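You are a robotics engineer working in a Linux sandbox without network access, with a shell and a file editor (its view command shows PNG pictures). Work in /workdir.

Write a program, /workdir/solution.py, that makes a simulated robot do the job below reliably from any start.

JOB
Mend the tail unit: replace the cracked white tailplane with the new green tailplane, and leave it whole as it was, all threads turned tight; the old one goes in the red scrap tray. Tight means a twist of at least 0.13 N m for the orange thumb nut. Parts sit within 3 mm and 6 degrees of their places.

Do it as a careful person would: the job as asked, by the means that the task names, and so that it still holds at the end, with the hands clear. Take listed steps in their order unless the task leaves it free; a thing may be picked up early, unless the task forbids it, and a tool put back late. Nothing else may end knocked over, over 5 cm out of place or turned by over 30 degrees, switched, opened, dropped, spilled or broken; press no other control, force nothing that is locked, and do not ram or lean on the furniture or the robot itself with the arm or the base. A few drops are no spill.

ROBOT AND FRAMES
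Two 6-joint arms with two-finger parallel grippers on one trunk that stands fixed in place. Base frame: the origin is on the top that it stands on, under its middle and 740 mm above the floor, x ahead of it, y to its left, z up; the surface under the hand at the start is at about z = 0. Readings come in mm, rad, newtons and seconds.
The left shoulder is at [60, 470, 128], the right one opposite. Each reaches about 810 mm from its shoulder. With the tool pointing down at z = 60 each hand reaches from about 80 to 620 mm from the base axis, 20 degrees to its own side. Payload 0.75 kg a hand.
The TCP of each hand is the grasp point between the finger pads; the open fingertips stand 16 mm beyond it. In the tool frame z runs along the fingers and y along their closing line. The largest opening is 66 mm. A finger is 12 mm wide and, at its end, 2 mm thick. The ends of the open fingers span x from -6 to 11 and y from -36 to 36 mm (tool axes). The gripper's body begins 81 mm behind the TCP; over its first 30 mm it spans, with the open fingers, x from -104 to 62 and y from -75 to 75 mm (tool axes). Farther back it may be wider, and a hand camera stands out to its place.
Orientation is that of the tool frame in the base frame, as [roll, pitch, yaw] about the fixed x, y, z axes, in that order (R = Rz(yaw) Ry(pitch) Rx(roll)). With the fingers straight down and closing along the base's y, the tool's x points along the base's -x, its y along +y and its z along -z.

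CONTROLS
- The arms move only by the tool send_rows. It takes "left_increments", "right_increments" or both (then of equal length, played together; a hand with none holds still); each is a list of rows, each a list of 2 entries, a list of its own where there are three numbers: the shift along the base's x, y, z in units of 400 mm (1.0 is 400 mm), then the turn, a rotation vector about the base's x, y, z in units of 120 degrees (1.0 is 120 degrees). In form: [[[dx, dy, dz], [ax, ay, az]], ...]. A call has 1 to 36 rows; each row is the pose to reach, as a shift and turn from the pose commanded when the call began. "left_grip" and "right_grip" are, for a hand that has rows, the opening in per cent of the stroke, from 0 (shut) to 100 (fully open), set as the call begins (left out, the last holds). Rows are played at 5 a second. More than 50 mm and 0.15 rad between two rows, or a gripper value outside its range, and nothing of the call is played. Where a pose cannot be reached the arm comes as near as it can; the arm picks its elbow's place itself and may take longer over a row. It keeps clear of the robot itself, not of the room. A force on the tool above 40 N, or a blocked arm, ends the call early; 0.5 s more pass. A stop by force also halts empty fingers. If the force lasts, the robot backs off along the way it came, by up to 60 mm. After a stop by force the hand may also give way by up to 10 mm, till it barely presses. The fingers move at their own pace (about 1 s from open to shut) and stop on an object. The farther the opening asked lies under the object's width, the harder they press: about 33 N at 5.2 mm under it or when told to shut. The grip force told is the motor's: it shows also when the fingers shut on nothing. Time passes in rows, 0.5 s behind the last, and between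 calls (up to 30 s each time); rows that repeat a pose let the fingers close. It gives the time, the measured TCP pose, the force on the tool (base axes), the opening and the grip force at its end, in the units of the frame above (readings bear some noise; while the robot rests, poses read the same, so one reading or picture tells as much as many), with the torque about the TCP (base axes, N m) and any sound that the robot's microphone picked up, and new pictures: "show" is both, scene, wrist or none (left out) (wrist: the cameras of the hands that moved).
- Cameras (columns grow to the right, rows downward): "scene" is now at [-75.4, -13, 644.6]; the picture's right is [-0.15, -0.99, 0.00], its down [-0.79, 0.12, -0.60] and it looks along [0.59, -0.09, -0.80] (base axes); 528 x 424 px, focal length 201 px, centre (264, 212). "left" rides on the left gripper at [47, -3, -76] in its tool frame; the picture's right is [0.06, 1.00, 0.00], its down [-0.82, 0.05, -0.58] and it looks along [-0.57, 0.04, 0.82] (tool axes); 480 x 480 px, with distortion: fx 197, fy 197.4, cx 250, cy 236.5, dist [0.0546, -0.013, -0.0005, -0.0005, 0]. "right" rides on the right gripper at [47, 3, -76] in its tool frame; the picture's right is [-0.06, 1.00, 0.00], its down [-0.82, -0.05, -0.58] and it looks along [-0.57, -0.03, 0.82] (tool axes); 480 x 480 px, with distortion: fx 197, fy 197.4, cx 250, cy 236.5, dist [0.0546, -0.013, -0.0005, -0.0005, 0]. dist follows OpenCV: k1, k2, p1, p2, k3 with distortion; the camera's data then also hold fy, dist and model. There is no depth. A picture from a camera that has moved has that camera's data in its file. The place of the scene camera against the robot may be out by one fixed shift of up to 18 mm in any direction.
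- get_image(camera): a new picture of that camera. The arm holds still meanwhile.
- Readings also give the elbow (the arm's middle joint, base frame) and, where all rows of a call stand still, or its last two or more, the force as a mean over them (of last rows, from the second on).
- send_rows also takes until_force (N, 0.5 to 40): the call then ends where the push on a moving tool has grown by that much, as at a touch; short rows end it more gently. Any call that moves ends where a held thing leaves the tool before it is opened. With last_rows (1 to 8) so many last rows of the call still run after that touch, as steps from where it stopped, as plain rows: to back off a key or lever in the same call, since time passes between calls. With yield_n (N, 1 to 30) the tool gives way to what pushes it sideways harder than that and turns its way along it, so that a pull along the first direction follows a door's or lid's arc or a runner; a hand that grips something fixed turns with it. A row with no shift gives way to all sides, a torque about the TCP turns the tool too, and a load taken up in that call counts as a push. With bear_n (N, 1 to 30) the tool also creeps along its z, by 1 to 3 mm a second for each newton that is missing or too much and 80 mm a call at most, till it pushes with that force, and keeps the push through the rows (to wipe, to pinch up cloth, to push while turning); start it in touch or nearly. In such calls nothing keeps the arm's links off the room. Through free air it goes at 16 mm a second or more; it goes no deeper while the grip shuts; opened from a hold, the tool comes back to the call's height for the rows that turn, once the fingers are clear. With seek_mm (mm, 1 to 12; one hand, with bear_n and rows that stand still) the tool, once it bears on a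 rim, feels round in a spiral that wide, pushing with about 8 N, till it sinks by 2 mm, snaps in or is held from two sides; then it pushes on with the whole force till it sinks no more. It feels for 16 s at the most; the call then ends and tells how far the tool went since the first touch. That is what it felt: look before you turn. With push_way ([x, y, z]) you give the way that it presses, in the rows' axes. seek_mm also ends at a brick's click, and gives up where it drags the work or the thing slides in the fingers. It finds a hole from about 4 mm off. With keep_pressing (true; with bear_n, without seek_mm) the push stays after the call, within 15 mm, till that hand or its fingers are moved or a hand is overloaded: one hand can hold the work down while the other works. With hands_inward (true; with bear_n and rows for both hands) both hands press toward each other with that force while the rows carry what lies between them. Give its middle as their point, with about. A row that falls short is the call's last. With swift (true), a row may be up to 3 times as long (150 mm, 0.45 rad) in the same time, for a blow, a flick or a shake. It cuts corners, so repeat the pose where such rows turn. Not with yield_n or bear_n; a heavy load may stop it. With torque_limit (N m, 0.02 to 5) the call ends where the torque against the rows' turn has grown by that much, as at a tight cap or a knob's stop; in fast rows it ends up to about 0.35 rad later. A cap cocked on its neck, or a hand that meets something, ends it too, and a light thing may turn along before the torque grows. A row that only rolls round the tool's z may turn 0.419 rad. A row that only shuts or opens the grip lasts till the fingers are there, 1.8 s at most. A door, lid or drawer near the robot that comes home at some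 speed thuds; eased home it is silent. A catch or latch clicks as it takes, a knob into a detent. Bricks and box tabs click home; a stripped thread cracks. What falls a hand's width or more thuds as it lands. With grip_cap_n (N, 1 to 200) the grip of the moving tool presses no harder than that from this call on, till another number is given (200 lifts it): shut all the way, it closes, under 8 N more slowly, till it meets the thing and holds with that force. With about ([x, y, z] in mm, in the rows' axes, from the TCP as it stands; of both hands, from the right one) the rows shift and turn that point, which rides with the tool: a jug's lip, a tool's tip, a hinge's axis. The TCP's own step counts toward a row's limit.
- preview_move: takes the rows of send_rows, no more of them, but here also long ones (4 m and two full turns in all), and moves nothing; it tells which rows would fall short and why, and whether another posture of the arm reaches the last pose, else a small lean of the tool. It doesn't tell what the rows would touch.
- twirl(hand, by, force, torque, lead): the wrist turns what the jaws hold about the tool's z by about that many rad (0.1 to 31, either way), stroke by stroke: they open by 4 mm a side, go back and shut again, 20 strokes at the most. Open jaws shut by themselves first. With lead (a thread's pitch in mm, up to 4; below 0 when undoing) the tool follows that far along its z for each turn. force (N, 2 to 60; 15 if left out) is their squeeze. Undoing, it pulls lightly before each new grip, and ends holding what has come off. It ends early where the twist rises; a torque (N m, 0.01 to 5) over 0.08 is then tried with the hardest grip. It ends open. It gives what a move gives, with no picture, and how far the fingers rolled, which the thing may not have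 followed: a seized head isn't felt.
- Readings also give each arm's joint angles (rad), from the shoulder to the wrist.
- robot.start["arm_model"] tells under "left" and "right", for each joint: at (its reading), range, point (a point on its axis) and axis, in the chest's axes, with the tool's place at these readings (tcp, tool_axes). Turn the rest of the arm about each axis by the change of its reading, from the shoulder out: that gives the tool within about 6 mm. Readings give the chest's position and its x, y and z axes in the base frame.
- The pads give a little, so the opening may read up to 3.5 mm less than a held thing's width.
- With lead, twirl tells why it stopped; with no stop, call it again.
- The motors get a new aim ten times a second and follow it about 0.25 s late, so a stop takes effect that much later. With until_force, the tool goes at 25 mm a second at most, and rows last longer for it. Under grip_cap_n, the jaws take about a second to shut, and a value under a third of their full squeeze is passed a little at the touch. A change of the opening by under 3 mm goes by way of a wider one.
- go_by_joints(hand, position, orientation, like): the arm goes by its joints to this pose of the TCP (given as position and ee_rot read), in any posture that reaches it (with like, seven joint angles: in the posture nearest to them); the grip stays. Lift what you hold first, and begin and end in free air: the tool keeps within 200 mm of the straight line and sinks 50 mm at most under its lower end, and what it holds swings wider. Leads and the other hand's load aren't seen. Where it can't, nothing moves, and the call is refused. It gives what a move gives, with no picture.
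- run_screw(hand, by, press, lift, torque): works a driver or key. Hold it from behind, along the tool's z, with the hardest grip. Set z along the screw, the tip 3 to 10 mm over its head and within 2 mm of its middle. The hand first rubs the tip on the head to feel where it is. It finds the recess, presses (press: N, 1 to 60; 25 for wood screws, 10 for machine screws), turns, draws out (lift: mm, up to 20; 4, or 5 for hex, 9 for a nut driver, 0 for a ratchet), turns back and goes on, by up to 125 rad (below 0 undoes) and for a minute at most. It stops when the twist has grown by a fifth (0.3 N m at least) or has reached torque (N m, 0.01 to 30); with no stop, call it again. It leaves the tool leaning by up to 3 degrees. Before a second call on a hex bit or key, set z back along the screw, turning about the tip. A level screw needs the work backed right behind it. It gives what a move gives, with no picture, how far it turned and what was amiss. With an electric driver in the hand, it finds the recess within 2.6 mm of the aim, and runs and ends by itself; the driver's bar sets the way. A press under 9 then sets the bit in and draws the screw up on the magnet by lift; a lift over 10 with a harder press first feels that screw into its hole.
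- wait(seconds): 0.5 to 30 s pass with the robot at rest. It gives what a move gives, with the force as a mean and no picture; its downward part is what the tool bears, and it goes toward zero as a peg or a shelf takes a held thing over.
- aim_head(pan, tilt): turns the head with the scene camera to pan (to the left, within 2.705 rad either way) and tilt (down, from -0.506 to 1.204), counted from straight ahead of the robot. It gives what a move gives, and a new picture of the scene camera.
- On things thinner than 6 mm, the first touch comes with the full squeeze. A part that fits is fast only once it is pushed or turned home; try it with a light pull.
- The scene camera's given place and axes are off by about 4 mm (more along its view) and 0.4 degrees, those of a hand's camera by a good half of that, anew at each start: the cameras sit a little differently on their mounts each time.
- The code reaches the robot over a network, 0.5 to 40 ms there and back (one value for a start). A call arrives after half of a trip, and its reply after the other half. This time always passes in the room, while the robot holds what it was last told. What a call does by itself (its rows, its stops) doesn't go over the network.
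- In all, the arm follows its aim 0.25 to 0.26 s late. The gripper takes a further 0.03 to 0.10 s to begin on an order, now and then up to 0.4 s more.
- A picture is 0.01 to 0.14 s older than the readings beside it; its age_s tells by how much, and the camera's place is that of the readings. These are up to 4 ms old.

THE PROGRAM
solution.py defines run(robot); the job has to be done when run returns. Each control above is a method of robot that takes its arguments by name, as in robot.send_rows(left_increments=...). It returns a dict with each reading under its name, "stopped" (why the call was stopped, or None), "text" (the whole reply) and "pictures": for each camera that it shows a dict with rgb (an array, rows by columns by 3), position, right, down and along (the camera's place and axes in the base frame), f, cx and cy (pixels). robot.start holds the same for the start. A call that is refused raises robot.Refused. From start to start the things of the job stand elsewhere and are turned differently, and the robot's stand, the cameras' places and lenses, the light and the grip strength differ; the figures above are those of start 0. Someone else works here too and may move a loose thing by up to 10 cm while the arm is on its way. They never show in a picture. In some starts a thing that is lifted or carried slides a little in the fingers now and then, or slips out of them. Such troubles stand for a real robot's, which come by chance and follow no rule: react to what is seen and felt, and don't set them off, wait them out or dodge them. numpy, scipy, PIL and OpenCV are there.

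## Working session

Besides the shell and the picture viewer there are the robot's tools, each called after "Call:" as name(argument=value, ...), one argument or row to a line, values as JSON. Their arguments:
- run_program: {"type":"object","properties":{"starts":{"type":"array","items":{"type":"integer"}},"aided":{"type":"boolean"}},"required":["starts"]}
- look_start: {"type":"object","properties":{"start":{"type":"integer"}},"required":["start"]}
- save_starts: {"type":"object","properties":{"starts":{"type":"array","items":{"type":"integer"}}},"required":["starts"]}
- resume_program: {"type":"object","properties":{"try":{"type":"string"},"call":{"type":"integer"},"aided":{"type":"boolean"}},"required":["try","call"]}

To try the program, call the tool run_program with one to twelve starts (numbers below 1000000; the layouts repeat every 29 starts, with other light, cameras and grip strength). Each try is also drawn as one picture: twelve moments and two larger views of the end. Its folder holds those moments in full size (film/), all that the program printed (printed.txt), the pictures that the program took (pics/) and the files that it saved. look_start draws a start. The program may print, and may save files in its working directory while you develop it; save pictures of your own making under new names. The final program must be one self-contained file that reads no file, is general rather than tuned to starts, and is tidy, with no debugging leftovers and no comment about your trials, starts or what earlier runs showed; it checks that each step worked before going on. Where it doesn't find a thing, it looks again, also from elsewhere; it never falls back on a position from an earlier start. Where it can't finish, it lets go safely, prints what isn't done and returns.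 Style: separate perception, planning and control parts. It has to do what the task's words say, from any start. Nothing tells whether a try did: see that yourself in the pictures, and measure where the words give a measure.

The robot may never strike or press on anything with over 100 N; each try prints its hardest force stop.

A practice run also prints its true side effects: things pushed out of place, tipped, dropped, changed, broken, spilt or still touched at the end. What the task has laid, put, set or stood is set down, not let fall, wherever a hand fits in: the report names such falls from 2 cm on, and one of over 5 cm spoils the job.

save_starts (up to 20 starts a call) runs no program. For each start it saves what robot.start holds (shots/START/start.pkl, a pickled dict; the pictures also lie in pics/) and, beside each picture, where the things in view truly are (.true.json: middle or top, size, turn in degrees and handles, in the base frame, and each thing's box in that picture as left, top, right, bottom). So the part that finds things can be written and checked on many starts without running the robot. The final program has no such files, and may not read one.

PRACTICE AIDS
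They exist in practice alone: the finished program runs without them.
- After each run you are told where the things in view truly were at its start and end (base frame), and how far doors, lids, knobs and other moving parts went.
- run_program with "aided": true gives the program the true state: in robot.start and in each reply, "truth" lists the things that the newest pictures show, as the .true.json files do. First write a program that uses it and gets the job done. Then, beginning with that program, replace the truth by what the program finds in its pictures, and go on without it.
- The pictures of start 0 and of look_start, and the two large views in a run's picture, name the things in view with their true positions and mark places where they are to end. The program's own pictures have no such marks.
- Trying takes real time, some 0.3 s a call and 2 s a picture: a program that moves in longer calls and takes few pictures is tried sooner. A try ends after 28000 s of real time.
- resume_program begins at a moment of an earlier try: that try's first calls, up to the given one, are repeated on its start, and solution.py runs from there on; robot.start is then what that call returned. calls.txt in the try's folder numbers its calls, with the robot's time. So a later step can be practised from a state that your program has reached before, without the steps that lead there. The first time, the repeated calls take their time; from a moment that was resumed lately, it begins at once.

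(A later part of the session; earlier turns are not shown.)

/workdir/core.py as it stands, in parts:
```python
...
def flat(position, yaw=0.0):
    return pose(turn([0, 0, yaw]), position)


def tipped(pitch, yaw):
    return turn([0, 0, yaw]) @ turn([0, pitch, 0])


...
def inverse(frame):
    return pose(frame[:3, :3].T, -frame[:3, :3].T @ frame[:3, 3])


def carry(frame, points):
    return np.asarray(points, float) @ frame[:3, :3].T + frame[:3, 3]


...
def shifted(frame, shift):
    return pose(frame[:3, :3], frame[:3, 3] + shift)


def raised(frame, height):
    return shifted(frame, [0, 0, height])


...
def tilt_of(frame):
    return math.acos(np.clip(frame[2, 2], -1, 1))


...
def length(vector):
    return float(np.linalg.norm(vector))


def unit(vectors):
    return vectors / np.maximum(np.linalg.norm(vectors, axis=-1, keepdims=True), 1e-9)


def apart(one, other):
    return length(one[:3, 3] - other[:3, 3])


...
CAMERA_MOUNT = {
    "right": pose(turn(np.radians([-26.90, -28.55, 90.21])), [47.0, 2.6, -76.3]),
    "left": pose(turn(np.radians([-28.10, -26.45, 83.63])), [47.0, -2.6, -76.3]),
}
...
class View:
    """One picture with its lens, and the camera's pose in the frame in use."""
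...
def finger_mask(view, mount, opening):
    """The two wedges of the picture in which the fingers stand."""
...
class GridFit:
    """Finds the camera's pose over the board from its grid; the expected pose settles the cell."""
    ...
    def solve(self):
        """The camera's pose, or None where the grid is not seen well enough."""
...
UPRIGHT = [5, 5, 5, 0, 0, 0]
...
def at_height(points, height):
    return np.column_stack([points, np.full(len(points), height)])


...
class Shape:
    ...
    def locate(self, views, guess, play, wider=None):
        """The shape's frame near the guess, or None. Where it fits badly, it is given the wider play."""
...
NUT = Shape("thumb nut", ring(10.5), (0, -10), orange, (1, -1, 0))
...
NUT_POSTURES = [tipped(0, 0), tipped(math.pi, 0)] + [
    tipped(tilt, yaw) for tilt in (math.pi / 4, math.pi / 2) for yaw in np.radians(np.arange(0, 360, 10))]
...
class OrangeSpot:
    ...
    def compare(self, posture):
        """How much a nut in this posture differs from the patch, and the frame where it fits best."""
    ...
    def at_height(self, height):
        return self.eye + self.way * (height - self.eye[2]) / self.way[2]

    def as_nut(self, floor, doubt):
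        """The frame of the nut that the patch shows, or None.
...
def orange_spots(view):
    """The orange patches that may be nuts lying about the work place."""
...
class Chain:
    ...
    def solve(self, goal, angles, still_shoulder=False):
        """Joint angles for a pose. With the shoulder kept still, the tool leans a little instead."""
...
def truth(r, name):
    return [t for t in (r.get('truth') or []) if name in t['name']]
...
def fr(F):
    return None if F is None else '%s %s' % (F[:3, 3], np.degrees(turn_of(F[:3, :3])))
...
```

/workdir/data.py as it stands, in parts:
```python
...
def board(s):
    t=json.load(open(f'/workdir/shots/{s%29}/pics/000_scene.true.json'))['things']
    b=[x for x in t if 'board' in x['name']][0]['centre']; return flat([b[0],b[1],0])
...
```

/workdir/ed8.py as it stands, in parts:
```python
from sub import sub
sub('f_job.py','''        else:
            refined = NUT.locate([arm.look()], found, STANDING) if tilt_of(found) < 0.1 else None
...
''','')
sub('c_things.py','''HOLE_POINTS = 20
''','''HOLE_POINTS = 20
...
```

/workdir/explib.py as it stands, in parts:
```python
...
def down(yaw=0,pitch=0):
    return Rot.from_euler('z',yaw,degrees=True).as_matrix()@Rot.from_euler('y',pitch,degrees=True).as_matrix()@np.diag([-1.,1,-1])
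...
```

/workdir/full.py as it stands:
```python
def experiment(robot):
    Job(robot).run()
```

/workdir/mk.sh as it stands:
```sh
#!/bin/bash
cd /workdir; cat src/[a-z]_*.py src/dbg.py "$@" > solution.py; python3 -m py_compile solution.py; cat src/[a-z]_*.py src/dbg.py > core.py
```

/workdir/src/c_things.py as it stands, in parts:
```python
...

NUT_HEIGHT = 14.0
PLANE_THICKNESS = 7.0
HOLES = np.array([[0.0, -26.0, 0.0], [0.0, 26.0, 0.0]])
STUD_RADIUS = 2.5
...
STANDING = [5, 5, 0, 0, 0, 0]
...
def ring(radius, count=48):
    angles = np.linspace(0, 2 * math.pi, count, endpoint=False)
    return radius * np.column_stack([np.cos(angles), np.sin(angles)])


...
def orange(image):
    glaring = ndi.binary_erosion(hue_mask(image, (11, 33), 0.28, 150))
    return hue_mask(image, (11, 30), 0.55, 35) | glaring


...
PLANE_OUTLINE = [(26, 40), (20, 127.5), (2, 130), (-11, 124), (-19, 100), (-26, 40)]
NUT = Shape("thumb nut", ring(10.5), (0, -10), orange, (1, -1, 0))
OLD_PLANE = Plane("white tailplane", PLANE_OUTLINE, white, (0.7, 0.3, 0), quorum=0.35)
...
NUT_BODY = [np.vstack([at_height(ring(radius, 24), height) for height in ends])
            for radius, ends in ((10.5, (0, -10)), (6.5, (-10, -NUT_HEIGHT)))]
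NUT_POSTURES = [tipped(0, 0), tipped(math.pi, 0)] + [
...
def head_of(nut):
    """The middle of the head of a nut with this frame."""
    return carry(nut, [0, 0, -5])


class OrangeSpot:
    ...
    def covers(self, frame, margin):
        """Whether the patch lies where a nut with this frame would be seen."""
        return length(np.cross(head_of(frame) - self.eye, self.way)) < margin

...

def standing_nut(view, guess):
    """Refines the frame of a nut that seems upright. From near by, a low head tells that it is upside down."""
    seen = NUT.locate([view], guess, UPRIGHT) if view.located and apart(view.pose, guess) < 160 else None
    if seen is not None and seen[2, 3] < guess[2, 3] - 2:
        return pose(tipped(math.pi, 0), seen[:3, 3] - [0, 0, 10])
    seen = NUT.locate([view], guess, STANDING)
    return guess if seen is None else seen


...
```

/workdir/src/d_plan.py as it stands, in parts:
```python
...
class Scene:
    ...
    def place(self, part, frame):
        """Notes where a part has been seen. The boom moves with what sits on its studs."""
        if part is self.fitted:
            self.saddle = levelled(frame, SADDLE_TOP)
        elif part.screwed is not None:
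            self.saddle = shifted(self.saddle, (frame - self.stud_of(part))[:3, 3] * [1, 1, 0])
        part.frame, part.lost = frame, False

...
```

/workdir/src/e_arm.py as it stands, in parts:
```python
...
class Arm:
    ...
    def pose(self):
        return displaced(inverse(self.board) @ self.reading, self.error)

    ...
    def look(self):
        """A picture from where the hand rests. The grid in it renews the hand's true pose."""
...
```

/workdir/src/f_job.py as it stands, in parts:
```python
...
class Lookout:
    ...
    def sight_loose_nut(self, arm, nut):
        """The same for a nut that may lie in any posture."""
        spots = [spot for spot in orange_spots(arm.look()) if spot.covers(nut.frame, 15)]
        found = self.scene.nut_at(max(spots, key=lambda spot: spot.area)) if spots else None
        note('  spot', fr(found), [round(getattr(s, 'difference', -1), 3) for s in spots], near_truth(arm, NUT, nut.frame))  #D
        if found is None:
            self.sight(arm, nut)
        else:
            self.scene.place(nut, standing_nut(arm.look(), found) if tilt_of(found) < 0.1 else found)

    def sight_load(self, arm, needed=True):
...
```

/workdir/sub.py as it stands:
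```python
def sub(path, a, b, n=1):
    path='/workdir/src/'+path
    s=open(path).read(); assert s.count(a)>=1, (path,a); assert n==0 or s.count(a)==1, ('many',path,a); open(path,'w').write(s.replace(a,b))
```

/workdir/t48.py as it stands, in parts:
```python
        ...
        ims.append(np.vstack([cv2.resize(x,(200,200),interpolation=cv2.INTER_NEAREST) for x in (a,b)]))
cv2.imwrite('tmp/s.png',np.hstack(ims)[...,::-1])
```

Call:
run_program(
  starts=[119,120,122,123,126,144,118,125,129,116],
)

```text
start 119: the program ran to its end; ended at 675 s after 328 calls; force stops 0; side effects: none; picture: runs/037_start119/film.png
truly, at the start (base frame, mm): new green tailplane middle [395.0, 200.0, 33.0], turned -90.0 degrees; orange thumb nut middle [320.0, -24.0, 93.0], turned -90.0 degrees; orange thumb nut middle [320.0, -76.0, 93.0], turned -90.0 degrees; cracked white tailplane middle [320.0, -50.0, 82.0], turned -90.0 degrees; tail scrap top [415.0, -285.0, 13.0], turned -90.0 degrees; tail boom middle [326.0, -50.0, 78.0], turned -90.0 degrees; red scrap tray middle [415.0, -285.0, 24.0], turned -90.0 degrees; tail repair board middle [340.0, -50.0, 15.0], turned -90.0 degrees; tail leaflet middle [598.0, -34.0, 133.0], turned -92.0 degrees
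truly, at the end (base frame, mm): new green tailplane middle [324.0, -49.0, 82.0], turned -87.0 degrees; orange thumb nut middle [324.0, -24.0, 93.0], turned 85.0 degrees; orange thumb nut middle [326.0, -76.0, 93.0], turned 165.0 degrees; cracked white tailplane middle [415.0, -283.0, 17.0], turned -90.0 degrees; tail scrap top [415.0, -284.0, 13.0], turned -90.0 degrees; red scrap tray middle [415.0, -284.0, 24.0], turned -90.0 degrees; tail boom middle [331.0, -49.0, 78.0], turned -87.0 degrees; tail repair board middle [340.0, -49.0, 15.0], turned -90.0 degrees; tail leaflet middle [598.0, -34.0, 133.0], turned -92.0 degrees
Trouble: the thumb nut is not where it was expected
The tail unit is mended.

start 120: the program ran to its end; ended at 610 s after 287 calls; force stops 0; side effects: none; picture: runs/037_start120/film.png
truly, at the start (base frame, mm): new green tailplane middle [395.0, 300.0, 33.0], turned -90.0 degrees; orange thumb nut middle [320.0, 76.0, 93.0], turned -90.0 degrees; orange thumb nut middle [320.0, 24.0, 93.0], turned -90.0 degrees; cracked white tailplane middle [320.0, 50.0, 82.0], turned -90.0 degrees; tail scrap top [415.0, -185.0, 13.0], turned -90.0 degrees; tail boom middle [326.0, 50.0, 78.0], turned -90.0 degrees; tail repair board middle [340.0, 50.0, 15.0], turned -90.0 degrees; red scrap tray middle [415.0, -185.0, 24.0], turned -90.0 degrees; tail leaflet middle [599.0, 86.0, 133.0], turned -90.0 degrees
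truly, at the end (base frame, mm): new green tailplane middle [325.0, 52.0, 82.0], turned -89.0 degrees; orange thumb nut middle [325.0, 77.0, 93.0], turned -81.0 degrees; orange thumb nut middle [325.0, 25.0, 93.0], turned -95.0 degrees; cracked white tailplane middle [415.0, -187.0, 17.0], turned -89.0 degrees; tail scrap top [415.0, -186.0, 13.0], turned -90.0 degrees; red scrap tray middle [415.0, -186.0, 24.0], turned -90.0 degrees; tail boom middle [331.0, 51.0, 78.0], turned -91.0 degrees; tail repair board middle [340.0, 49.0, 15.0], turned -90.0 degrees; tail leaflet middle [599.0, 86.0, 133.0], turned -90.0 degrees
The tail unit is mended.

start 122: the program ran to its end; ended at 617 s after 297 calls; force stops 0; side effects: none; picture: runs/037_start122/film.png
truly, at the start (base frame, mm): new green tailplane middle [395.0, 300.0, 33.0], turned -90.0 degrees; orange thumb nut middle [320.0, 76.0, 93.0], turned -90.0 degrees; orange thumb nut middle [320.0, 24.0, 93.0], turned -90.0 degrees; cracked white tailplane middle [320.0, 50.0, 82.0], turned -90.0 degrees; tail scrap top [415.0, -185.0, 13.0], turned -90.0 degrees; red scrap tray middle [415.0, -185.0, 24.0], turned -90.0 degrees; tail boom middle [326.0, 50.0, 78.0], turned -90.0 degrees; tail repair board middle [340.0, 50.0, 15.0], turned -90.0 degrees; tail leaflet middle [598.0, 16.0, 133.0], turned -91.0 degrees
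truly, at the end (base frame, mm): new green tailplane middle [323.0, 53.0, 82.0], turned -87.0 degrees; orange thumb nut middle [322.0, 78.0, 93.0], turned -62.0 degrees; orange thumb nut middle [323.0, 26.0, 93.0], turned -57.0 degrees; cracked white tailplane middle [415.0, -181.0, 17.0], turned -90.0 degrees; tail scrap top [415.0, -185.0, 13.0], turned -90.0 degrees; red scrap tray middle [415.0, -185.0, 24.0], turned -90.0 degrees; tail boom middle [329.0, 52.0, 78.0], turned -89.0 degrees; tail repair board middle [340.0, 50.0, 15.0], turned -90.0 degrees; tail leaflet middle [598.0, 16.0, 133.0], turned -91.0 degrees
The tail unit is mended.

start 123: the program ran to its end; ended at 678 s after 355 calls; force stops 0; side effects: none; picture: runs/037_start123/film.png
truly, at the start (base frame, mm): new green tailplane middle [395.0, 200.0, 33.0], turned -90.0 degrees; orange thumb nut middle [320.0, -24.0, 93.0], turned -90.0 degrees; orange thumb nut middle [320.0, -76.0, 93.0], turned -90.0 degrees; cracked white tailplane middle [320.0, -50.0, 82.0], turned -90.0 degrees; tail scrap top [415.0, -285.0, 13.0], turned -90.0 degrees; red scrap tray middle [415.0, -285.0, 24.0], turned -90.0 degrees; tail boom middle [326.0, -50.0, 78.0], turned -90.0 degrees; tail repair board middle [340.0, -50.0, 15.0], turned -90.0 degrees; tail leaflet middle [615.0, -3.0, 133.0], turned -89.0 degrees
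truly, at the end (base frame, mm): new green tailplane middle [324.0, -47.0, 82.0], turned -88.0 degrees; orange thumb nut middle [323.0, -22.0, 93.0], turned 158.0 degrees; orange thumb nut middle [326.0, -74.0, 93.0], turned 175.0 degrees; cracked white tailplane middle [415.0, -284.0, 17.0], turned -89.0 degrees; tail scrap top [415.0, -284.0, 13.0], turned -90.0 degrees; red scrap tray middle [415.0, -284.0, 24.0], turned -90.0 degrees; tail boom middle [331.0, -47.0, 78.0], turned -87.0 degrees; tail repair board middle [340.0, -49.0, 15.0], turned -90.0 degrees; tail leaflet middle [615.0, -3.0, 133.0], turned -89.0 degrees
The tail unit is mended.

start 126: the program ran to its end; ended at 607 s after 304 calls; force stops 0; side effects: none; picture: runs/037_start126/film.png
truly, at the start (base frame, mm): new green tailplane middle [395.0, 200.0, 33.0], turned -90.0 degrees; orange thumb nut middle [320.0, -24.0, 93.0], turned -90.0 degrees; orange thumb nut middle [320.0, -76.0, 93.0], turned -90.0 degrees; cracked white tailplane middle [320.0, -50.0, 82.0], turned -90.0 degrees; tail scrap top [415.0, -285.0, 13.0], turned -90.0 degrees; red scrap tray middle [415.0, -285.0, 24.0], turned -90.0 degrees; tail boom middle [326.0, -50.0, 78.0], turned -90.0 degrees; tail repair board middle [340.0, -50.0, 15.0], turned -90.0 degrees; tail leaflet middle [612.0, -63.0, 133.0], turned -90.0 degrees
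truly, at the end (base frame, mm): new green tailplane middle [320.0, -50.0, 82.0], turned -90.0 degrees; orange thumb nut middle [321.0, -24.0, 93.0], turned 154.0 degrees; orange thumb nut middle [321.0, -76.0, 93.0], turned 178.0 degrees; cracked white tailplane middle [414.0, -286.0, 17.0], turned -89.0 degrees; tail scrap top [415.0, -284.0, 13.0], turned -90.0 degrees; red scrap tray middle [415.0, -284.0, 24.0], turned -90.0 degrees; tail boom middle [327.0, -50.0, 78.0], turned -90.0 degrees; tail repair board middle [340.0, -49.0, 15.0], turned -90.0 degrees; tail leaflet middle [612.0, -63.0, 133.0], turned -90.0 degrees
The tail unit is mended.

start 144: the program ran to its end; ended at 1193 s after 583 calls; force stops 0; side effects: none; picture: runs/037_start144/film.png
truly, at the start (base frame, mm): new green tailplane middle [395.0, 250.0, 33.0], turned -90.0 degrees; orange thumb nut middle [320.0, 26.0, 93.0], turned -90.0 degrees; orange thumb nut middle [320.0, -26.0, 93.0], turned -90.0 degrees; cracked white tailplane middle [320.0, 0.0, 82.0], turned -90.0 degrees; tail scrap top [415.0, -235.0, 13.0], turned -90.0 degrees; red scrap tray middle [415.0, -235.0, 24.0], turned -90.0 degrees; tail boom middle [326.0, 0.0, 78.0], turned -90.0 degrees; tail repair board middle [340.0, 0.0, 15.0], turned -90.0 degrees; tail leaflet middle [601.0, -90.0, 133.0], turned -89.0 degrees
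truly, at the end (base frame, mm): new green tailplane middle [320.0, -1.0, 82.0], turned -91.0 degrees; orange thumb nut middle [321.0, 25.0, 93.0], turned -65.0 degrees; orange thumb nut middle [320.0, -27.0, 93.0], turned -24.0 degrees; cracked white tailplane middle [415.0, -235.0, 17.0], turned -89.0 degrees; tail scrap top [415.0, -235.0, 13.0], turned -90.0 degrees; red scrap tray middle [415.0, -235.0, 24.0], turned -90.0 degrees; tail boom middle [327.0, -1.0, 78.0], turned -91.0 degrees; tail leaflet middle [601.0, -90.0, 133.0], turned -89.0 degrees; tail repair board middle [340.0, 0.0, 15.0], turned -90.0 degrees
Trouble: stopped in row 9 (right hand): the held thing left the tool; the commanded pose is now the measured one
Trouble: the thumb nut does not stand up
Trouble: the thumb nut does not stand up
Trouble: the thumb nut has slipped out
Trouble: stopped in row 1 (right hand): the held thing left the tool; the commanded pose is now the measured one
The tail unit is mended.

start 118: the program ran to its end; ended at 645 s after 308 calls; force stops 0; side effects: none; picture: runs/037_start118/film.png
truly, at the start (base frame, mm): new green tailplane middle [295.0, 250.0, 33.0], turned -90.0 degrees; orange thumb nut middle [220.0, 26.0, 93.0], turned -90.0 degrees; orange thumb nut middle [220.0, -26.0, 93.0], turned -90.0 degrees; cracked white tailplane middle [220.0, 0.0, 82.0], turned -90.0 degrees; tail scrap top [315.0, -235.0, 13.0], turned -90.0 degrees; red scrap tray middle [315.0, -235.0, 24.0], turned -90.0 degrees; tail leaflet middle [508.0, -22.0, 133.0], turned -90.0 degrees; tail boom middle [226.0, 0.0, 78.0], turned -90.0 degrees; tail repair board middle [240.0, 0.0, 15.0], turned -90.0 degrees
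truly, at the end (base frame, mm): new green tailplane middle [221.0, 2.0, 82.0], turned -89.0 degrees; orange thumb nut middle [221.0, 28.0, 93.0], turned -72.0 degrees; orange thumb nut middle [221.0, -24.0, 93.0], turned 167.0 degrees; cracked white tailplane middle [314.0, -235.0, 17.0], turned -90.0 degrees; tail scrap top [315.0, -235.0, 13.0], turned -90.0 degrees; red scrap tray middle [315.0, -235.0, 24.0], turned -90.0 degrees; tail boom middle [227.0, 2.0, 78.0], turned -89.0 degrees; tail repair board middle [240.0, 0.0, 15.0], turned -90.0 degrees; tail leaflet middle [508.0, -22.0, 133.0], turned -90.0 degrees
The tail unit is mended.

start 125: the program ran to its end; ended at 644 s after 314 calls; force stops 0; side effects: none; picture: runs/037_start125/film.png
truly, at the start (base frame, mm): new green tailplane middle [295.0, 250.0, 33.0], turned -90.0 degrees; orange thumb nut middle [220.0, 26.0, 93.0], turned -90.0 degrees; orange thumb nut middle [220.0, -26.0, 93.0], turned -90.0 degrees; cracked white tailplane middle [220.0, 0.0, 82.0], turned -90.0 degrees; tail scrap top [315.0, -235.0, 13.0], turned -90.0 degrees; tail leaflet middle [510.0, 32.0, 133.0], turned -91.0 degrees; tail boom middle [226.0, 0.0, 78.0], turned -90.0 degrees; tail repair board middle [240.0, 0.0, 15.0], turned -90.0 degrees; red scrap tray middle [315.0, -235.0, 24.0], turned -90.0 degrees
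truly, at the end (base frame, mm): new green tailplane middle [221.0, 0.0, 82.0], turned -90.0 degrees; orange thumb nut middle [221.0, 26.0, 93.0], turned -50.0 degrees; orange thumb nut middle [221.0, -26.0, 93.0], turned 178.0 degrees; cracked white tailplane middle [315.0, -234.0, 17.0], turned -90.0 degrees; tail scrap top [315.0, -235.0, 13.0], turned -90.0 degrees; red scrap tray middle [315.0, -235.0, 24.0], turned -90.0 degrees; tail boom middle [227.0, 0.0, 78.0], turned -90.0 degrees; tail repair board middle [240.0, 0.0, 15.0], turned -90.0 degrees; tail leaflet middle [510.0, 32.0, 133.0], turned -91.0 degrees
The tail unit is mended.

start 129: the program ran to its end; ended at 638 s after 305 calls; force stops 0; side effects: none; picture: runs/037_start129/film.png
truly, at the start (base frame, mm): new green tailplane middle [345.0, 300.0, 33.0], turned -90.0 degrees; orange thumb nut middle [270.0, 76.0, 93.0], turned -90.0 degrees; orange thumb nut middle [270.0, 24.0, 93.0], turned -90.0 degrees; cracked white tailplane middle [270.0, 50.0, 82.0], turned -90.0 degrees; tail scrap top [365.0, -185.0, 13.0], turned -90.0 degrees; tail boom middle [276.0, 50.0, 78.0], turned -90.0 degrees; red scrap tray middle [365.0, -185.0, 24.0], turned -90.0 degrees; tail leaflet middle [553.0, 39.0, 133.0], turned -87.0 degrees; tail repair board middle [290.0, 50.0, 15.0], turned -90.0 degrees
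truly, at the end (base frame, mm): new green tailplane middle [273.0, 54.0, 82.0], turned -88.0 degrees; orange thumb nut middle [273.0, 79.0, 93.0], turned -49.0 degrees; orange thumb nut middle [273.0, 27.0, 93.0], turned -48.0 degrees; cracked white tailplane middle [365.0, -185.0, 17.0], turned -90.0 degrees; tail scrap top [365.0, -186.0, 13.0], turned -90.0 degrees; red scrap tray middle [365.0, -186.0, 24.0], turned -90.0 degrees; tail boom middle [279.0, 53.0, 78.0], turned -89.0 degrees; tail repair board middle [290.0, 49.0, 15.0], turned -90.0 degrees; tail leaflet middle [553.0, 39.0, 133.0], turned -87.0 degrees
The tail unit is mended.

start 116: the program ran to its end; ended at 634 s after 310 calls; force stops 0; side effects: none; picture: runs/037_start116/film.png
truly, at the start (base frame, mm): new green tailplane middle [345.0, 250.0, 33.0], turned -90.0 degrees; orange thumb nut middle [270.0, 26.0, 93.0], turned -90.0 degrees; orange thumb nut middle [270.0, -26.0, 93.0], turned -90.0 degrees; cracked white tailplane middle [270.0, 0.0, 82.0], turned -90.0 degrees; tail scrap top [365.0, -235.0, 13.0], turned -90.0 degrees; tail boom middle [276.0, 0.0, 78.0], turned -90.0 degrees; tail repair board middle [290.0, 0.0, 15.0], turned -90.0 degrees; red scrap tray middle [365.0, -235.0, 24.0], turned -90.0 degrees; tail leaflet middle [551.0, -12.0, 133.0], turned -88.0 degrees
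truly, at the end (base frame, mm): new green tailplane middle [272.0, 1.0, 82.0], turned -90.0 degrees; orange thumb nut middle [272.0, 26.0, 93.0], turned -77.0 degrees; orange thumb nut middle [271.0, -26.0, 93.0], turned 155.0 degrees; cracked white tailplane middle [365.0, -235.0, 17.0], turned -90.0 degrees; tail scrap top [365.0, -235.0, 13.0], turned -90.0 degrees; red scrap tray middle [365.0, -235.0, 24.0], turned -90.0 degrees; tail boom middle [278.0, 0.0, 78.0], turned -90.0 degrees; tail repair board middle [290.0, 0.0, 15.0], turned -90.0 degrees; tail leaflet middle [551.0, -12.0, 133.0], turned -88.0 degrees
The tail unit is mended.
```

```bash
cd /workdir && cp -r src old/src_v5 && cp solution.py old/solution_v5.py && ls runs/037_start144 && ls runs/037_start144/pics | wc -l && ls runs/037_start144/pics | tr '\n' ' ' | cut -c1-1500 && head -5 runs/037_start144/calls.txt
```

```text
calls.txt
film
film.png
pics
printed.txt
solution.py
358
000_left.json 000_left.png 000_right.json 000_right.png 000_scene.json 000_scene.png 002_left.json 002_left.png 005_right.json 005_right.png 008_right.json 008_right.png 009_left.json 009_left.png 012_right.json 012_right.png 013_right.json 013_right.png 020_right.json 020_right.png 026_right.json 026_right.png 032_right.json 032_right.png 038_right.json 038_right.png 045_right.json 045_right.png 052_right.json 052_right.png 063_right.json 063_right.png 067_right.json 067_right.png 070_right.json 070_right.png 080_right.json 080_right.png 081_right.json 081_right.png 083_right.json 083_right.png 087_right.json 087_right.png 091_right.json 091_right.png 093_right.json 093_right.png 097_right.json 097_right.png 100_right.json 100_right.png 103_right.json 103_right.png 106_right.json 106_right.png 108_right.json 108_right.png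 112_right.json 112_right.png 115_right.json 115_right.png 118_right.json 118_right.png 121_right.json 121_right.png 124_right.json 124_right.png 127_right.json 127_right.png 129_right.json 129_right.png 132_right.json 132_right.png 135_right.json 135_right.png 139_right.json 139_right.png 141_right.json 141_right.png 144_right.json 144_right.png 147_right.json 147_right.png 150_right.json 150_right.png 153_right.json 153_right.png 155_right.json 155_right.png 158_right.json 158_right.png 162_right.json 162_right.png 164_right.json 164_right.png 168_right.json 168_right.png 170_right.json 170_right.png 173_right.json 173_right.png 175_right.json 175_right.pn
1 1.0 s go_by_joints
2 1.7 s send_rows
3 3.8 s send_rows
4 4.6 s go_by_joints
5 5.3 s send_rows
```

View /workdir/runs/037_start144/film.png

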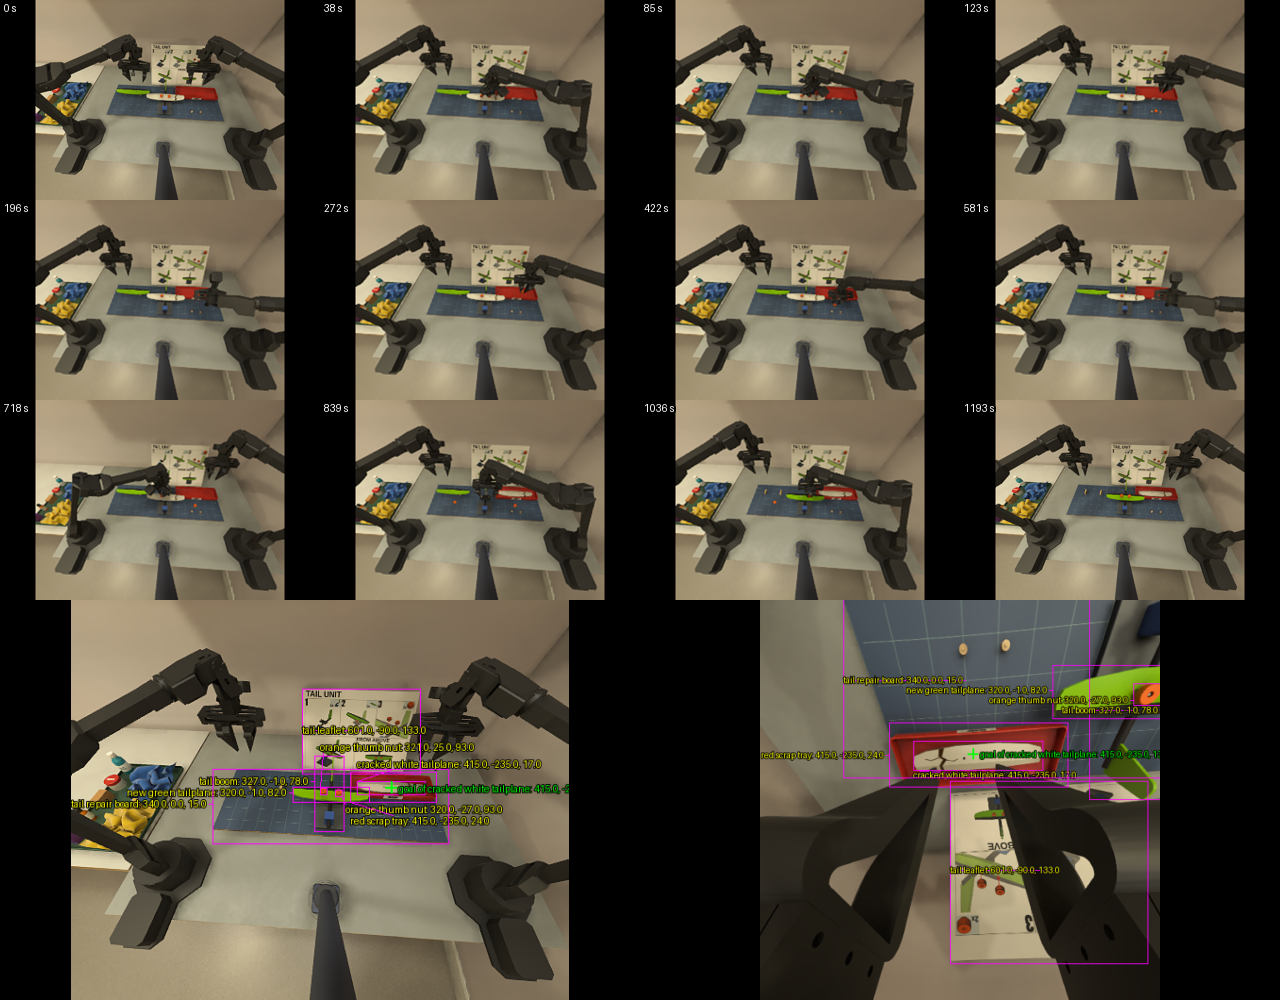

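```bash
cd /workdir && cat > pv.py <<'E'
"""pv.py RUN idx,idx..: crops of the program's own pictures (around the fingertips)"""
import sys,glob,cv2,numpy as np
run=sys.argv[1]; fs=sorted(f for f in glob.glob('runs/'+run+'/pics/*.png') if 'scene' not in f)
lo,hi=map(int,sys.argv[2].split('-')); full=len(sys.argv)>3
ims=[]
for f in fs:
    n=int(f.split('/')[-1][:3])
    if lo<=n<=hi:
        im=np.ascontiguousarray(cv2.imread(f)[::-1,::-1])
        im=cv2.resize(im,(240,240),interpolation=cv2.INTER_AREA) if full else np.ascontiguousarray(im[170:410,110:350])
        cv2.putText(im,str(n),(4,16),0,0.55,(0,255,255),2); ims.append(im)
while len(ims)%6: ims.append(0*ims[0])
cv2.imwrite('tmp/s.png',np.vstack([np.hstack(ims[i:i+6]) for i in range(0,len(ims),6)])); print(len(ims))
E
python3 pv.py 037_start144 63-147
```

```text
30
```

View /workdir/tmp/s.png

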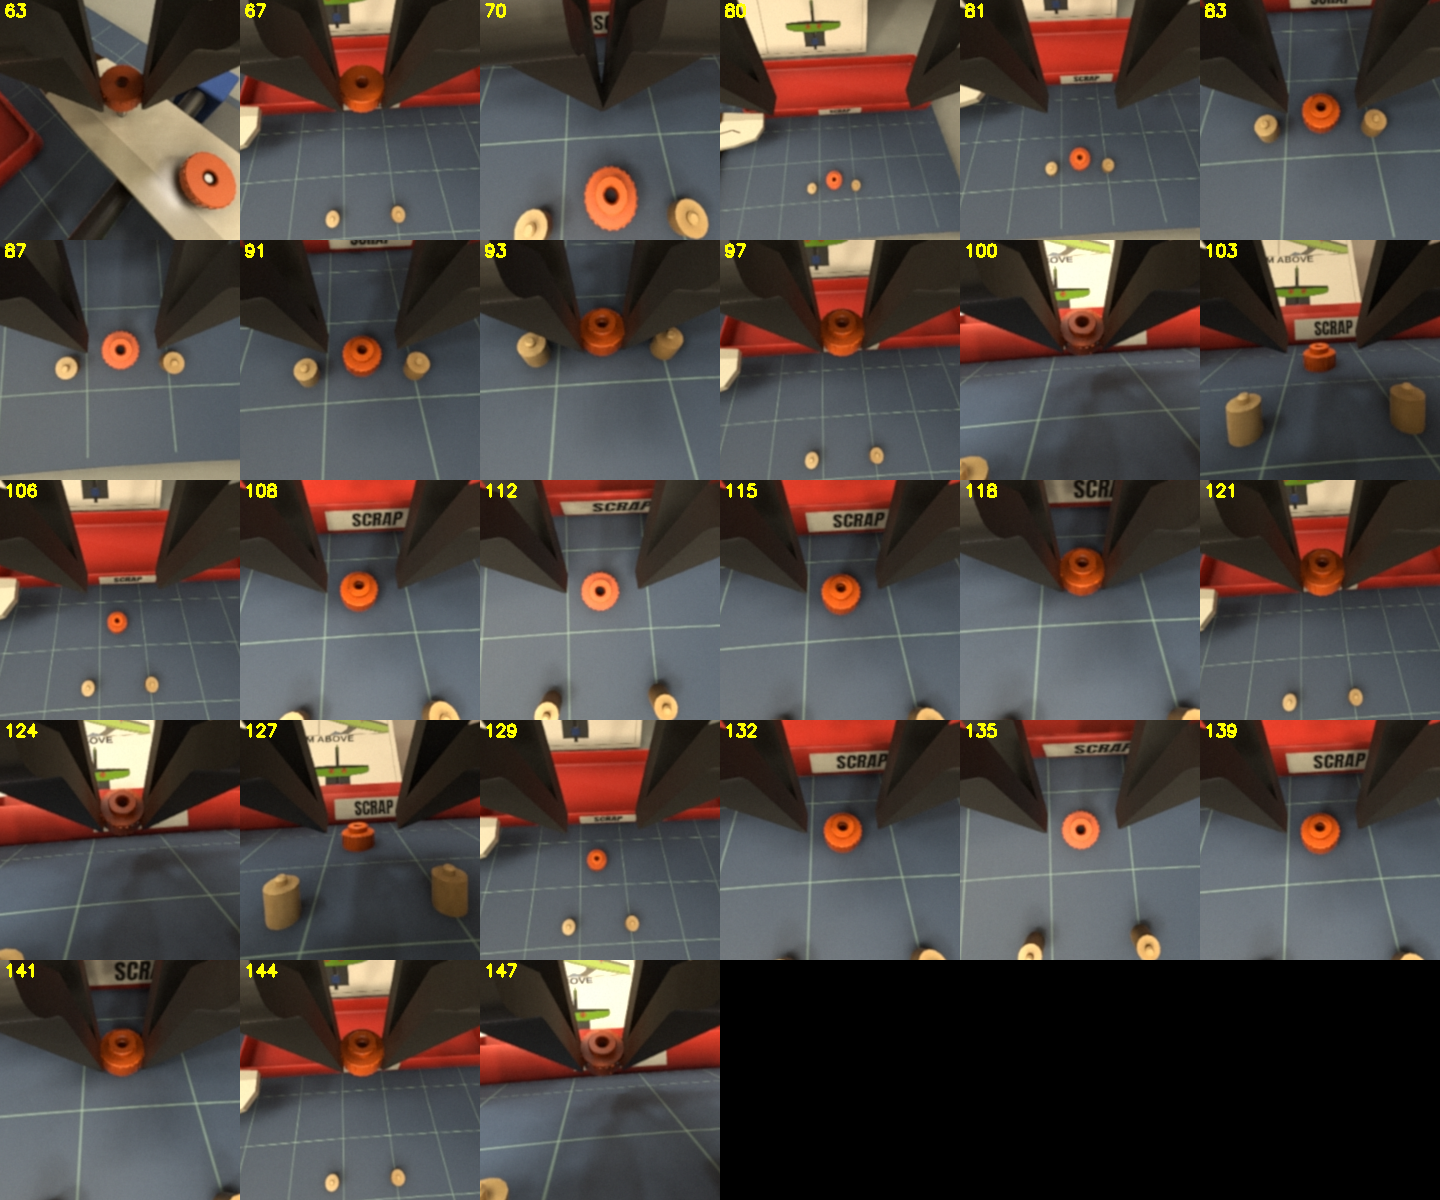

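```bash
cd /workdir && ./mk.sh full.py && cat data.py | head -40 && cat > t52.py <<'E'
import json,sys
from core import *
def load(run,n,side,board,opening=34):
    p=json.load(open('runs/%s/pics/%03d_%s.json'%(run,n,side))); p['rgb']=cv2.imread('runs/%s/pics/%03d_%s.png'%(run,n,side))[...,::-1]
    v=View(p); v.pose=shifted(v.pose,-np.r_[board,0]); v.hidden=finger_mask(v,CAMERA_MOUNT[side],opening)
    f=GridFit(v).solve(); v.located=f is not None
    if v.located: v.pose=f
    return v
if __name__=='__main__':
  for n in (80,81,83,87,91,106,108,112,115,129,132,135,139):
    v=load('037_start144',n,'right',(340,0))
    s=max(orange_spots(v),key=lambda s:s.area*(s.at_height(16)[1]<-100))
    d=[s.compare(p)[0] for p in NUT_POSTURES]
    f=s.as_nut(9,0.055)
    seen=NUT.locate([v],f,UPRIGHT) if tilt_of(f)<0.1 else None
    print(n,v.located,'dist %.0f'%s.distance,'off-axis %.0f'%math.degrees(math.acos(-s.way[2])),'up %.4f down %.4f other %.4f'%(d[0],d[1],min(d[2:])),fr(f),'|',fr(seen), '%.2f'%getattr(NUT,'share',0))
E
python3 t52.py
```

```text
from core import *
from tools import *
import json,glob,os
np.set_printoptions(precision=2, suppress=True, linewidth=200)
def board(s):
    t=json.load(open(f'/workdir/shots/{s%29}/pics/000_scene.true.json'))['things']
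    b=[x for x in t if 'board' in x['name']][0]['centre']; return flat([b[0],b[1],0])
def views(run,locate=True):
    """(index, side, view, reply) of all hand pictures of a run"""
    s=int(run.rstrip('/').split('start')[1].split('_')[0]); B=board(s)
    L=pickle.load(open(run+'/log.pkl','rb')); out=[]
    for i,e in enumerate(L):
        r=e[-1]
        if not isinstance(r,dict): continue
        for c,p in (r.get('pictures') or {}).items():
            if c=='scene': continue
            v=View(p); v.pose=inverse(B)@v.pose; v.located=False
            if locate:
                f=GridFit(v).solve()
                if f is not None: v.pose=f; v.located=True
            out.append((i,c,v,r))
    return out
def startviews(s):
    st=load(s); out=[]
    for c in ('left','right'):
        v=View(st['pictures'][c]); v.pose=inverse(board(s))@v.pose; f=GridFit(v).solve(); v.located=f is not None
        if v.located: v.pose=f
        out.append((0,c,v,st))
    return out
def ortho(v,centre,z,half,res=0.25):
    xs=np.arange(half[0],-half[0],-res)+centre[0]; ys=np.arange(half[1],-half[1],-res)+centre[1]
    X,Y=np.meshgrid(xs,ys,indexing='ij'); P=np.stack([X,Y,np.full_like(X,z)],-1)
    px=v.project(P).astype(np.float32)
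    return np.clip(cv2.remap(v.image,px[...,0],px[...,1],cv2.INTER_CUBIC),0,255).astype(np.uint8)
80 True dist 311 off-axis 8 up 0.0166 down 0.0175 other 0.0199 [ -76.93 -221.34   23.  ] [0. 0. 0.] | [ -77.67 -221.26   27.59] [-0. -0. -0.] 1.00
81 True dist 227 off-axis 12 up 0.0116 down 0.0129 other 0.0173 [ -77.3  -220.92   23.  ] [0. 0. 0.] | [ -77.21 -220.76   22.6 ] [ 0. -0.  0.] 1.00
83 True dist 112 off-axis 24 up 0.0127 down 0.0106 other 0.0302 [ -76.55 -220.93    9.  ] [  0. 180.   0.] | None 1.00Traceback (most recent call last):
  File "/workdir/t52.py", line 15, in <module>
    seen=NUT.locate([v],f,UPRIGHT) if tilt_of(f)<0.1 else None
                                      ~~~~~~~^^^
  File "/workdir/core.py", line 86, in tilt_of
    return math.acos(np.clip(frame[2, 2], -1, 1))
                             ~~~~~^^^^^^
TypeError: 'NoneType' object is not subscriptable
```

```bash
cd /workdir && sed -i 's/if tilt_of(f)<0.1 else None/if f is not None and tilt_of(f)<0.1 else None/' t52.py && python3 t52.py && python3 - <<'E'
from t52 import *
ims=[]
for n in (83,87,91,112,135,70):
    v=load('037_start144',n,'right',(340,0))
    s=max(orange_spots(v),key=lambda s:s.area*(s.at_height(16)[1]<-100))
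    c=s.middle.astype(int); sl=np.s_[c[1]-32:c[1]+32,c[0]-32:c[0]+32]
    m=orange(v.image)
    hsv=cv2.cvtColor(v.image,cv2.COLOR_RGB2HSV); print(n,hsv[c[1]+12,c[0]],hsv[c[1],c[0]+12],hsv[c[1]-12,c[0]])
    ims.append(np.vstack([cv2.resize(np.uint8(x),(240,240),interpolation=cv2.INTER_NEAREST) for x in (v.image[sl][...,::-1],np.dstack([m[sl]*255]*3),np.dstack([s.patch*255]*3))]))
cv2.imwrite('tmp/s.png',np.hstack(ims))
E
```

```text
80 True dist 311 off-axis 8 up 0.0166 down 0.0175 other 0.0199 [ -76.93 -221.34   23.  ] [0. 0. 0.] | [ -77.67 -221.26   27.59] [-0. -0. -0.] 1.00
81 True dist 227 off-axis 12 up 0.0116 down 0.0129 other 0.0173 [ -77.3  -220.92   23.  ] [0. 0. 0.] | [ -77.21 -220.76   22.6 ] [ 0. -0.  0.] 1.00
83 True dist 112 off-axis 24 up 0.0127 down 0.0106 other 0.0302 [ -76.55 -220.93    9.  ] [  0. 180.   0.] | None 1.00
87 True dist 124 off-axis 58 up 0.3918 down 0.3551 other 0.2187 None | None 1.00
91 True dist 109 off-axis 23 up 0.0148 down 0.0131 other 0.0276 [ -76.56 -220.92    9.  ] [  0. 180.   0.] | None 1.00
106 True dist 225 off-axis 15 up 0.0114 down 0.0129 other 0.0201 [ -26.82 -220.     23.  ] [0. 0. 0.] | [ -26.4  -219.78   20.82] [ 0. -0.  0.] 1.00
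108 True dist 129 off-axis 65 up 0.2573 down 0.2454 other 0.0959 None | None 1.00
112 True dist 116 off-axis 2 up 0.0024 down 0.0028 other 0.0311 [ -26.14 -219.93   23.  ] [0. 0. 0.] | [ -26.29 -219.83   23.84] [-0. -0.  0.] 1.00
115 True dist 129 off-axis 66 up 0.2521 down 0.2407 other 0.0940 None | None 1.00
129 True dist 222 off-axis 15 up 0.0140 down 0.0156 other 0.0200 [ -25.16 -219.37   23.  ] [0. 0. 0.] | [ -24.76 -219.11   21.07] [ 0. -0. -0.] 1.00
132 True dist 129 off-axis 65 up 0.2512 down 0.2414 other 0.0942 None | None 1.00
135 True dist 95 off-axis 54 up 0.2870 down 0.2958 other 0.2334 None | None 1.00
139 True dist 129 off-axis 66 up 0.2545 down 0.2434 other 0.0955 None | None 1.00
83 [ 18.39   0.8  155.  ] [ 20.     0.93 207.  ] [ 19.31   0.86 235.  ]
87 [24.    0.65 23.  ] [18.46  0.63 41.  ] [15.   0.6 40. ]
91 [ 18.35   0.85 143.  ] [ 19.32   0.92 192.  ] [ 19.19   0.87 226.  ]
112 [ 18.03   0.74 235.  ] [ 22.86   0.67 251.  ] [ 22.77   0.65 254.  ]
135 [15.56  0.61 44.  ] [13.85  0.7  37.  ] [14.4   0.62 40.  ]
70 [ 18.52   0.85 190.  ] [ 21.48   0.69 254.  ] [ 22.28   0.65 255.  ]
```

View /workdir/tmp/s.png

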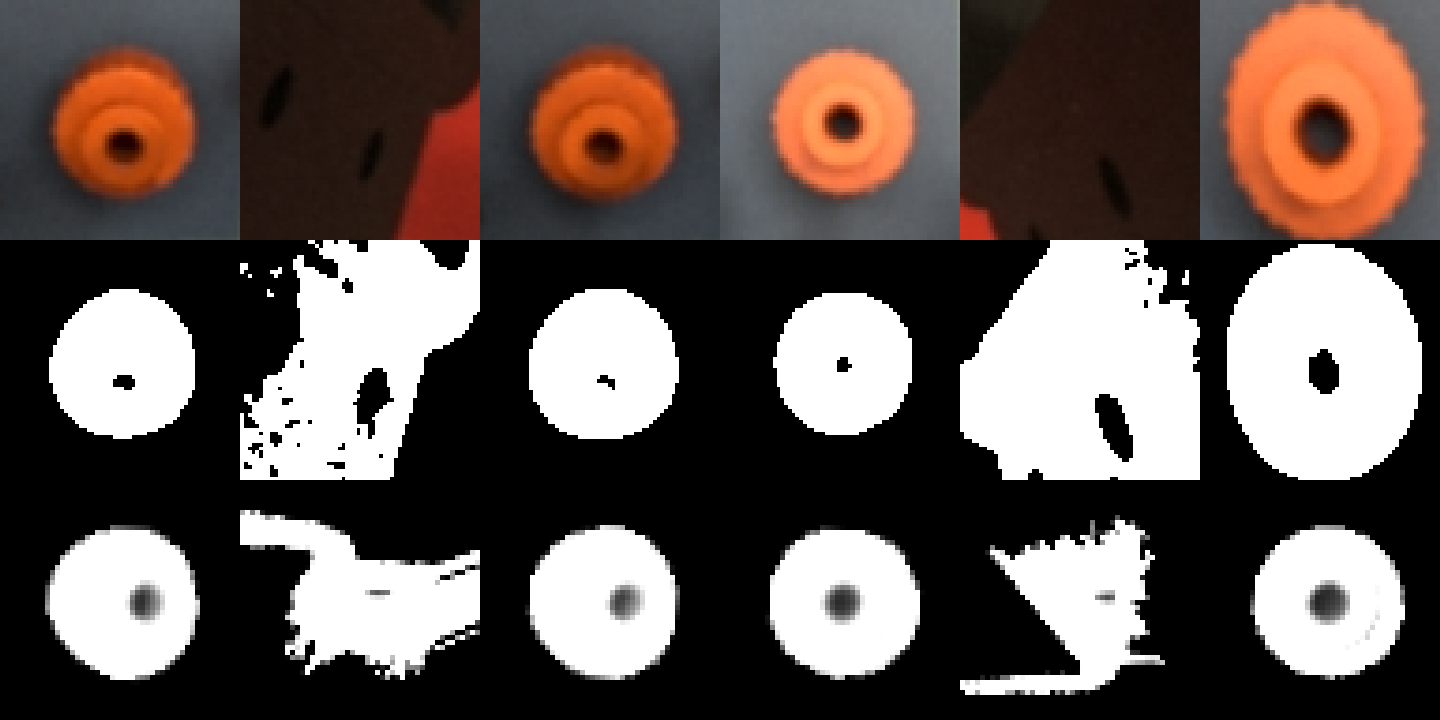

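```bash
cd /workdir && cat > ed9.py <<'E'
from sub import sub
sub('c_things.py','''def standing_nut(view, guess):
    """Refines the frame of a nut that seems upright. From near by, a low head tells that it is upside down."""
    seen = NUT.locate([view], guess, UPRIGHT) if view.located and apart(view.pose, guess) < 160 else None
    if seen is not None and seen[2, 3] < guess[2, 3] - 2:
        return pose(tipped(math.pi, 0), seen[:3, 3] - [0, 0, 10])
    seen = NUT.locate([view], guess, STANDING)
    return guess if seen is None else seen
''','''def standing_nut(view, guess, earlier):
    """Refines the frame of a nut that stands on one of its ends.

    Which end it is shows only from near by and at a slant: upside down, the head is lower. From afar
    the nut counts as upright, and seen along its axis it keeps its earlier posture.
    """
    top = flat(carry(guess, [0, 0, -NUT_HEIGHT / 2]) + [0, 0, NUT_HEIGHT / 2])
    if apart(view.pose, top) > 160:
        inverted = False
    elif unit((view.pose - top)[:3, 3])[2] > 0.97:
        inverted = earlier[2, 2] < -0.99
    else:
        seen = NUT.locate([view], top, UPRIGHT) if view.located else None
        inverted = guess[2, 2] < 0 or (seen is not None and seen[2, 3] < top[2, 3] - 2)
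    head = raised(top, HEAD_HEIGHT - NUT_HEIGHT) if inverted else top
    seen = NUT.locate([view], head, STANDING)
    head = head if seen is None else seen
    return pose(tipped(math.pi, 0), head[:3, 3] - [0, 0, HEAD_HEIGHT]) if inverted else head
''')
sub('c_things.py','NUT_HEIGHT = 14.0\n','NUT_HEIGHT = 14.0\nHEAD_HEIGHT = 10.0\n')
sub('c_things.py','ring(10.5), (0, -10), orange','ring(10.5), (0, -HEAD_HEIGHT), orange')
sub('c_things.py','((10.5, (0, -10)), (6.5, (-10, -NUT_HEIGHT)))','((10.5, (0, -HEAD_HEIGHT)), (6.5, (-HEAD_HEIGHT, -NUT_HEIGHT)))')
sub('c_things.py','return carry(nut, [0, 0, -5])','return carry(nut, [0, 0, -HEAD_HEIGHT / 2])')
sub('f_job.py','''            self.scene.place(nut, standing_nut(arm.look(), found) if tilt_of(found) < 0.1 else found)
''','''            self.scene.place(nut, standing_nut(arm.look(), found, nut.frame) if abs(found[2, 2]) > 0.99 else found)
''')
E
python3 ed9.py && ./mk.sh full.py && cat > t53.py <<'E'
from t52 import *
earlier=flat([0,0,0])
for n,xy in [(81,(-77,-221)),(83,(-77,-221)),(87,(-77,-221)),(106,(-26,-220)),(108,(-26,-220)),(112,(-26,-220)),(129,(-25,-219)),(132,(-25,-219)),(135,(-25,-219))]:
    v=load('037_start144',n,'right',(340,0))
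    s=max([s for s in orange_spots(v) if s.covers(flat([*xy,23]),15)],key=lambda s:s.area)
    f=s.as_nut(9,0.055); g=standing_nut(v,f,earlier); earlier=g
    print(n,'dist %.0f off-axis %.0f'%(s.distance,math.degrees(math.acos(-s.way[2]))),fr(f),'->',fr(g))
E
python3 t53.py; cat > t54.py <<'E'
from data import *
import collections
C=collections.Counter(); bad=[]
for d in sorted(glob.glob('runs/02[6-9]*')+glob.glob('runs/03[0-6]*')):
    try: L=pickle.load(open(d+'/log.pkl','rb')); N=open(d+'/notes.txt').read().split('\n')
    except Exception: continue
    if not L[0][2].get('truth'): continue
    B=board(int(d.split('start')[1].split('_')[0]))
    for i in sorted({int(l.split(']')[0][1:])-1 for l in N if '  spot' in l}):
        r=L[i][2]
        for c,p in (r.get('pictures') or {}).items():
            v=View(p); v.pose=inverse(B)@v.pose; v.hidden=finger_mask(v,CAMERA_MOUNT[c],34)
            ts=[t for t in truth(r,'nut') if t['centre'][2]<21 and (t['tilt']<4 or t['tilt']>176) and length(np.array(t['centre'])-B[:3,3]-v.pose[:3,3])<165]
            if not ts: continue
            f=GridFit(v).solve(); v.located=f is not None
            if not v.located: continue
            v.pose=f
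            for t in ts:
                at=np.array(t['centre'])-B[:3,3]
                ss=[s for s in orange_spots(v) if s.covers(flat(at+[0,0,7]),10)]
                if not ss: continue
                s=max(ss,key=lambda s:s.area); f=s.as_nut(at[2]-7,0.055)
                if f is None or abs(f[2,2])<0.99: C[('other',t['tilt']>90)]+=1; continue
                along=-s.way[2]>0.97
                g=standing_nut(v,f,flat([0,0,0]))
                key=('along' if along else 'slant','true down' if t['tilt']>90 else 'true up','said down' if g[2,2]<0 else 'said up'); C[key]+=1
                if not along and (g[2,2]<0)!=(t['tilt']>90): bad.append((d[5:],i+1,round(s.distance),round(math.degrees(math.acos(-s.way[2]))),key))
for k,n in sorted(C.items(),key=str): print(k,n)
for b in bad: print(*b)
E
timeout 550 python3 t54.py
```

```text
81 dist 227 off-axis 12 [ -77.3  -220.92   23.  ] [0. 0. 0.] -> [ -77.29 -220.76   23.  ] [ 0. -0.  0.]
83 dist 112 off-axis 24 [ -76.55 -220.93    9.  ] [  0. 180.   0.] -> [ -76.72 -220.61    9.  ] [  0. 180.   0.]
87 dist 117 off-axis 2 [ -76.61 -220.74   23.  ] [0. 0. 0.] -> [ -77.   -220.56    9.  ] [  0. 180.   0.]
106 dist 225 off-axis 15 [ -26.82 -220.     23.  ] [0. 0. 0.] -> [ -26.96 -219.79   23.  ] [ 0. -0.  0.]
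108 dist 111 off-axis 24 [ -25.99 -220.11    9.  ] [  0. 180.   0.] -> [ -26.24 -219.82    9.  ] [  0. 180.   0.]
112 dist 116 off-axis 2 [ -26.14 -219.93   23.  ] [0. 0. 0.] -> [ -26.77 -220.04    9.  ] [  0. 180.   0.]
129 dist 222 off-axis 15 [ -25.16 -219.37   23.  ] [0. 0. 0.] -> [ -25.29 -219.09   23.  ] [ 0. -0. -0.]
132 dist 111 off-axis 24 [ -24.29 -219.41    9.  ] [  0. 180.   0.] -> [ -24.58 -219.08    9.  ] [  0. 180.   0.]
135 dist 117 off-axis 2 [ -24.48 -219.05   23.  ] [0. 0. 0.] -> [ -25.05 -219.1     9.  ] [  0. 180.   0.]
('along', 'true down', 'said up') 4
('along', 'true up', 'said up') 4
('other', False) 2
('slant', 'true down', 'said down') 24
('slant', 'true up', 'said down') 2
('slant', 'true up', 'said up') 186
029_start42 361 122 28 ('slant', 'true up', 'said down')
035_start56 293 120 22 ('slant', 'true up', 'said down')
```

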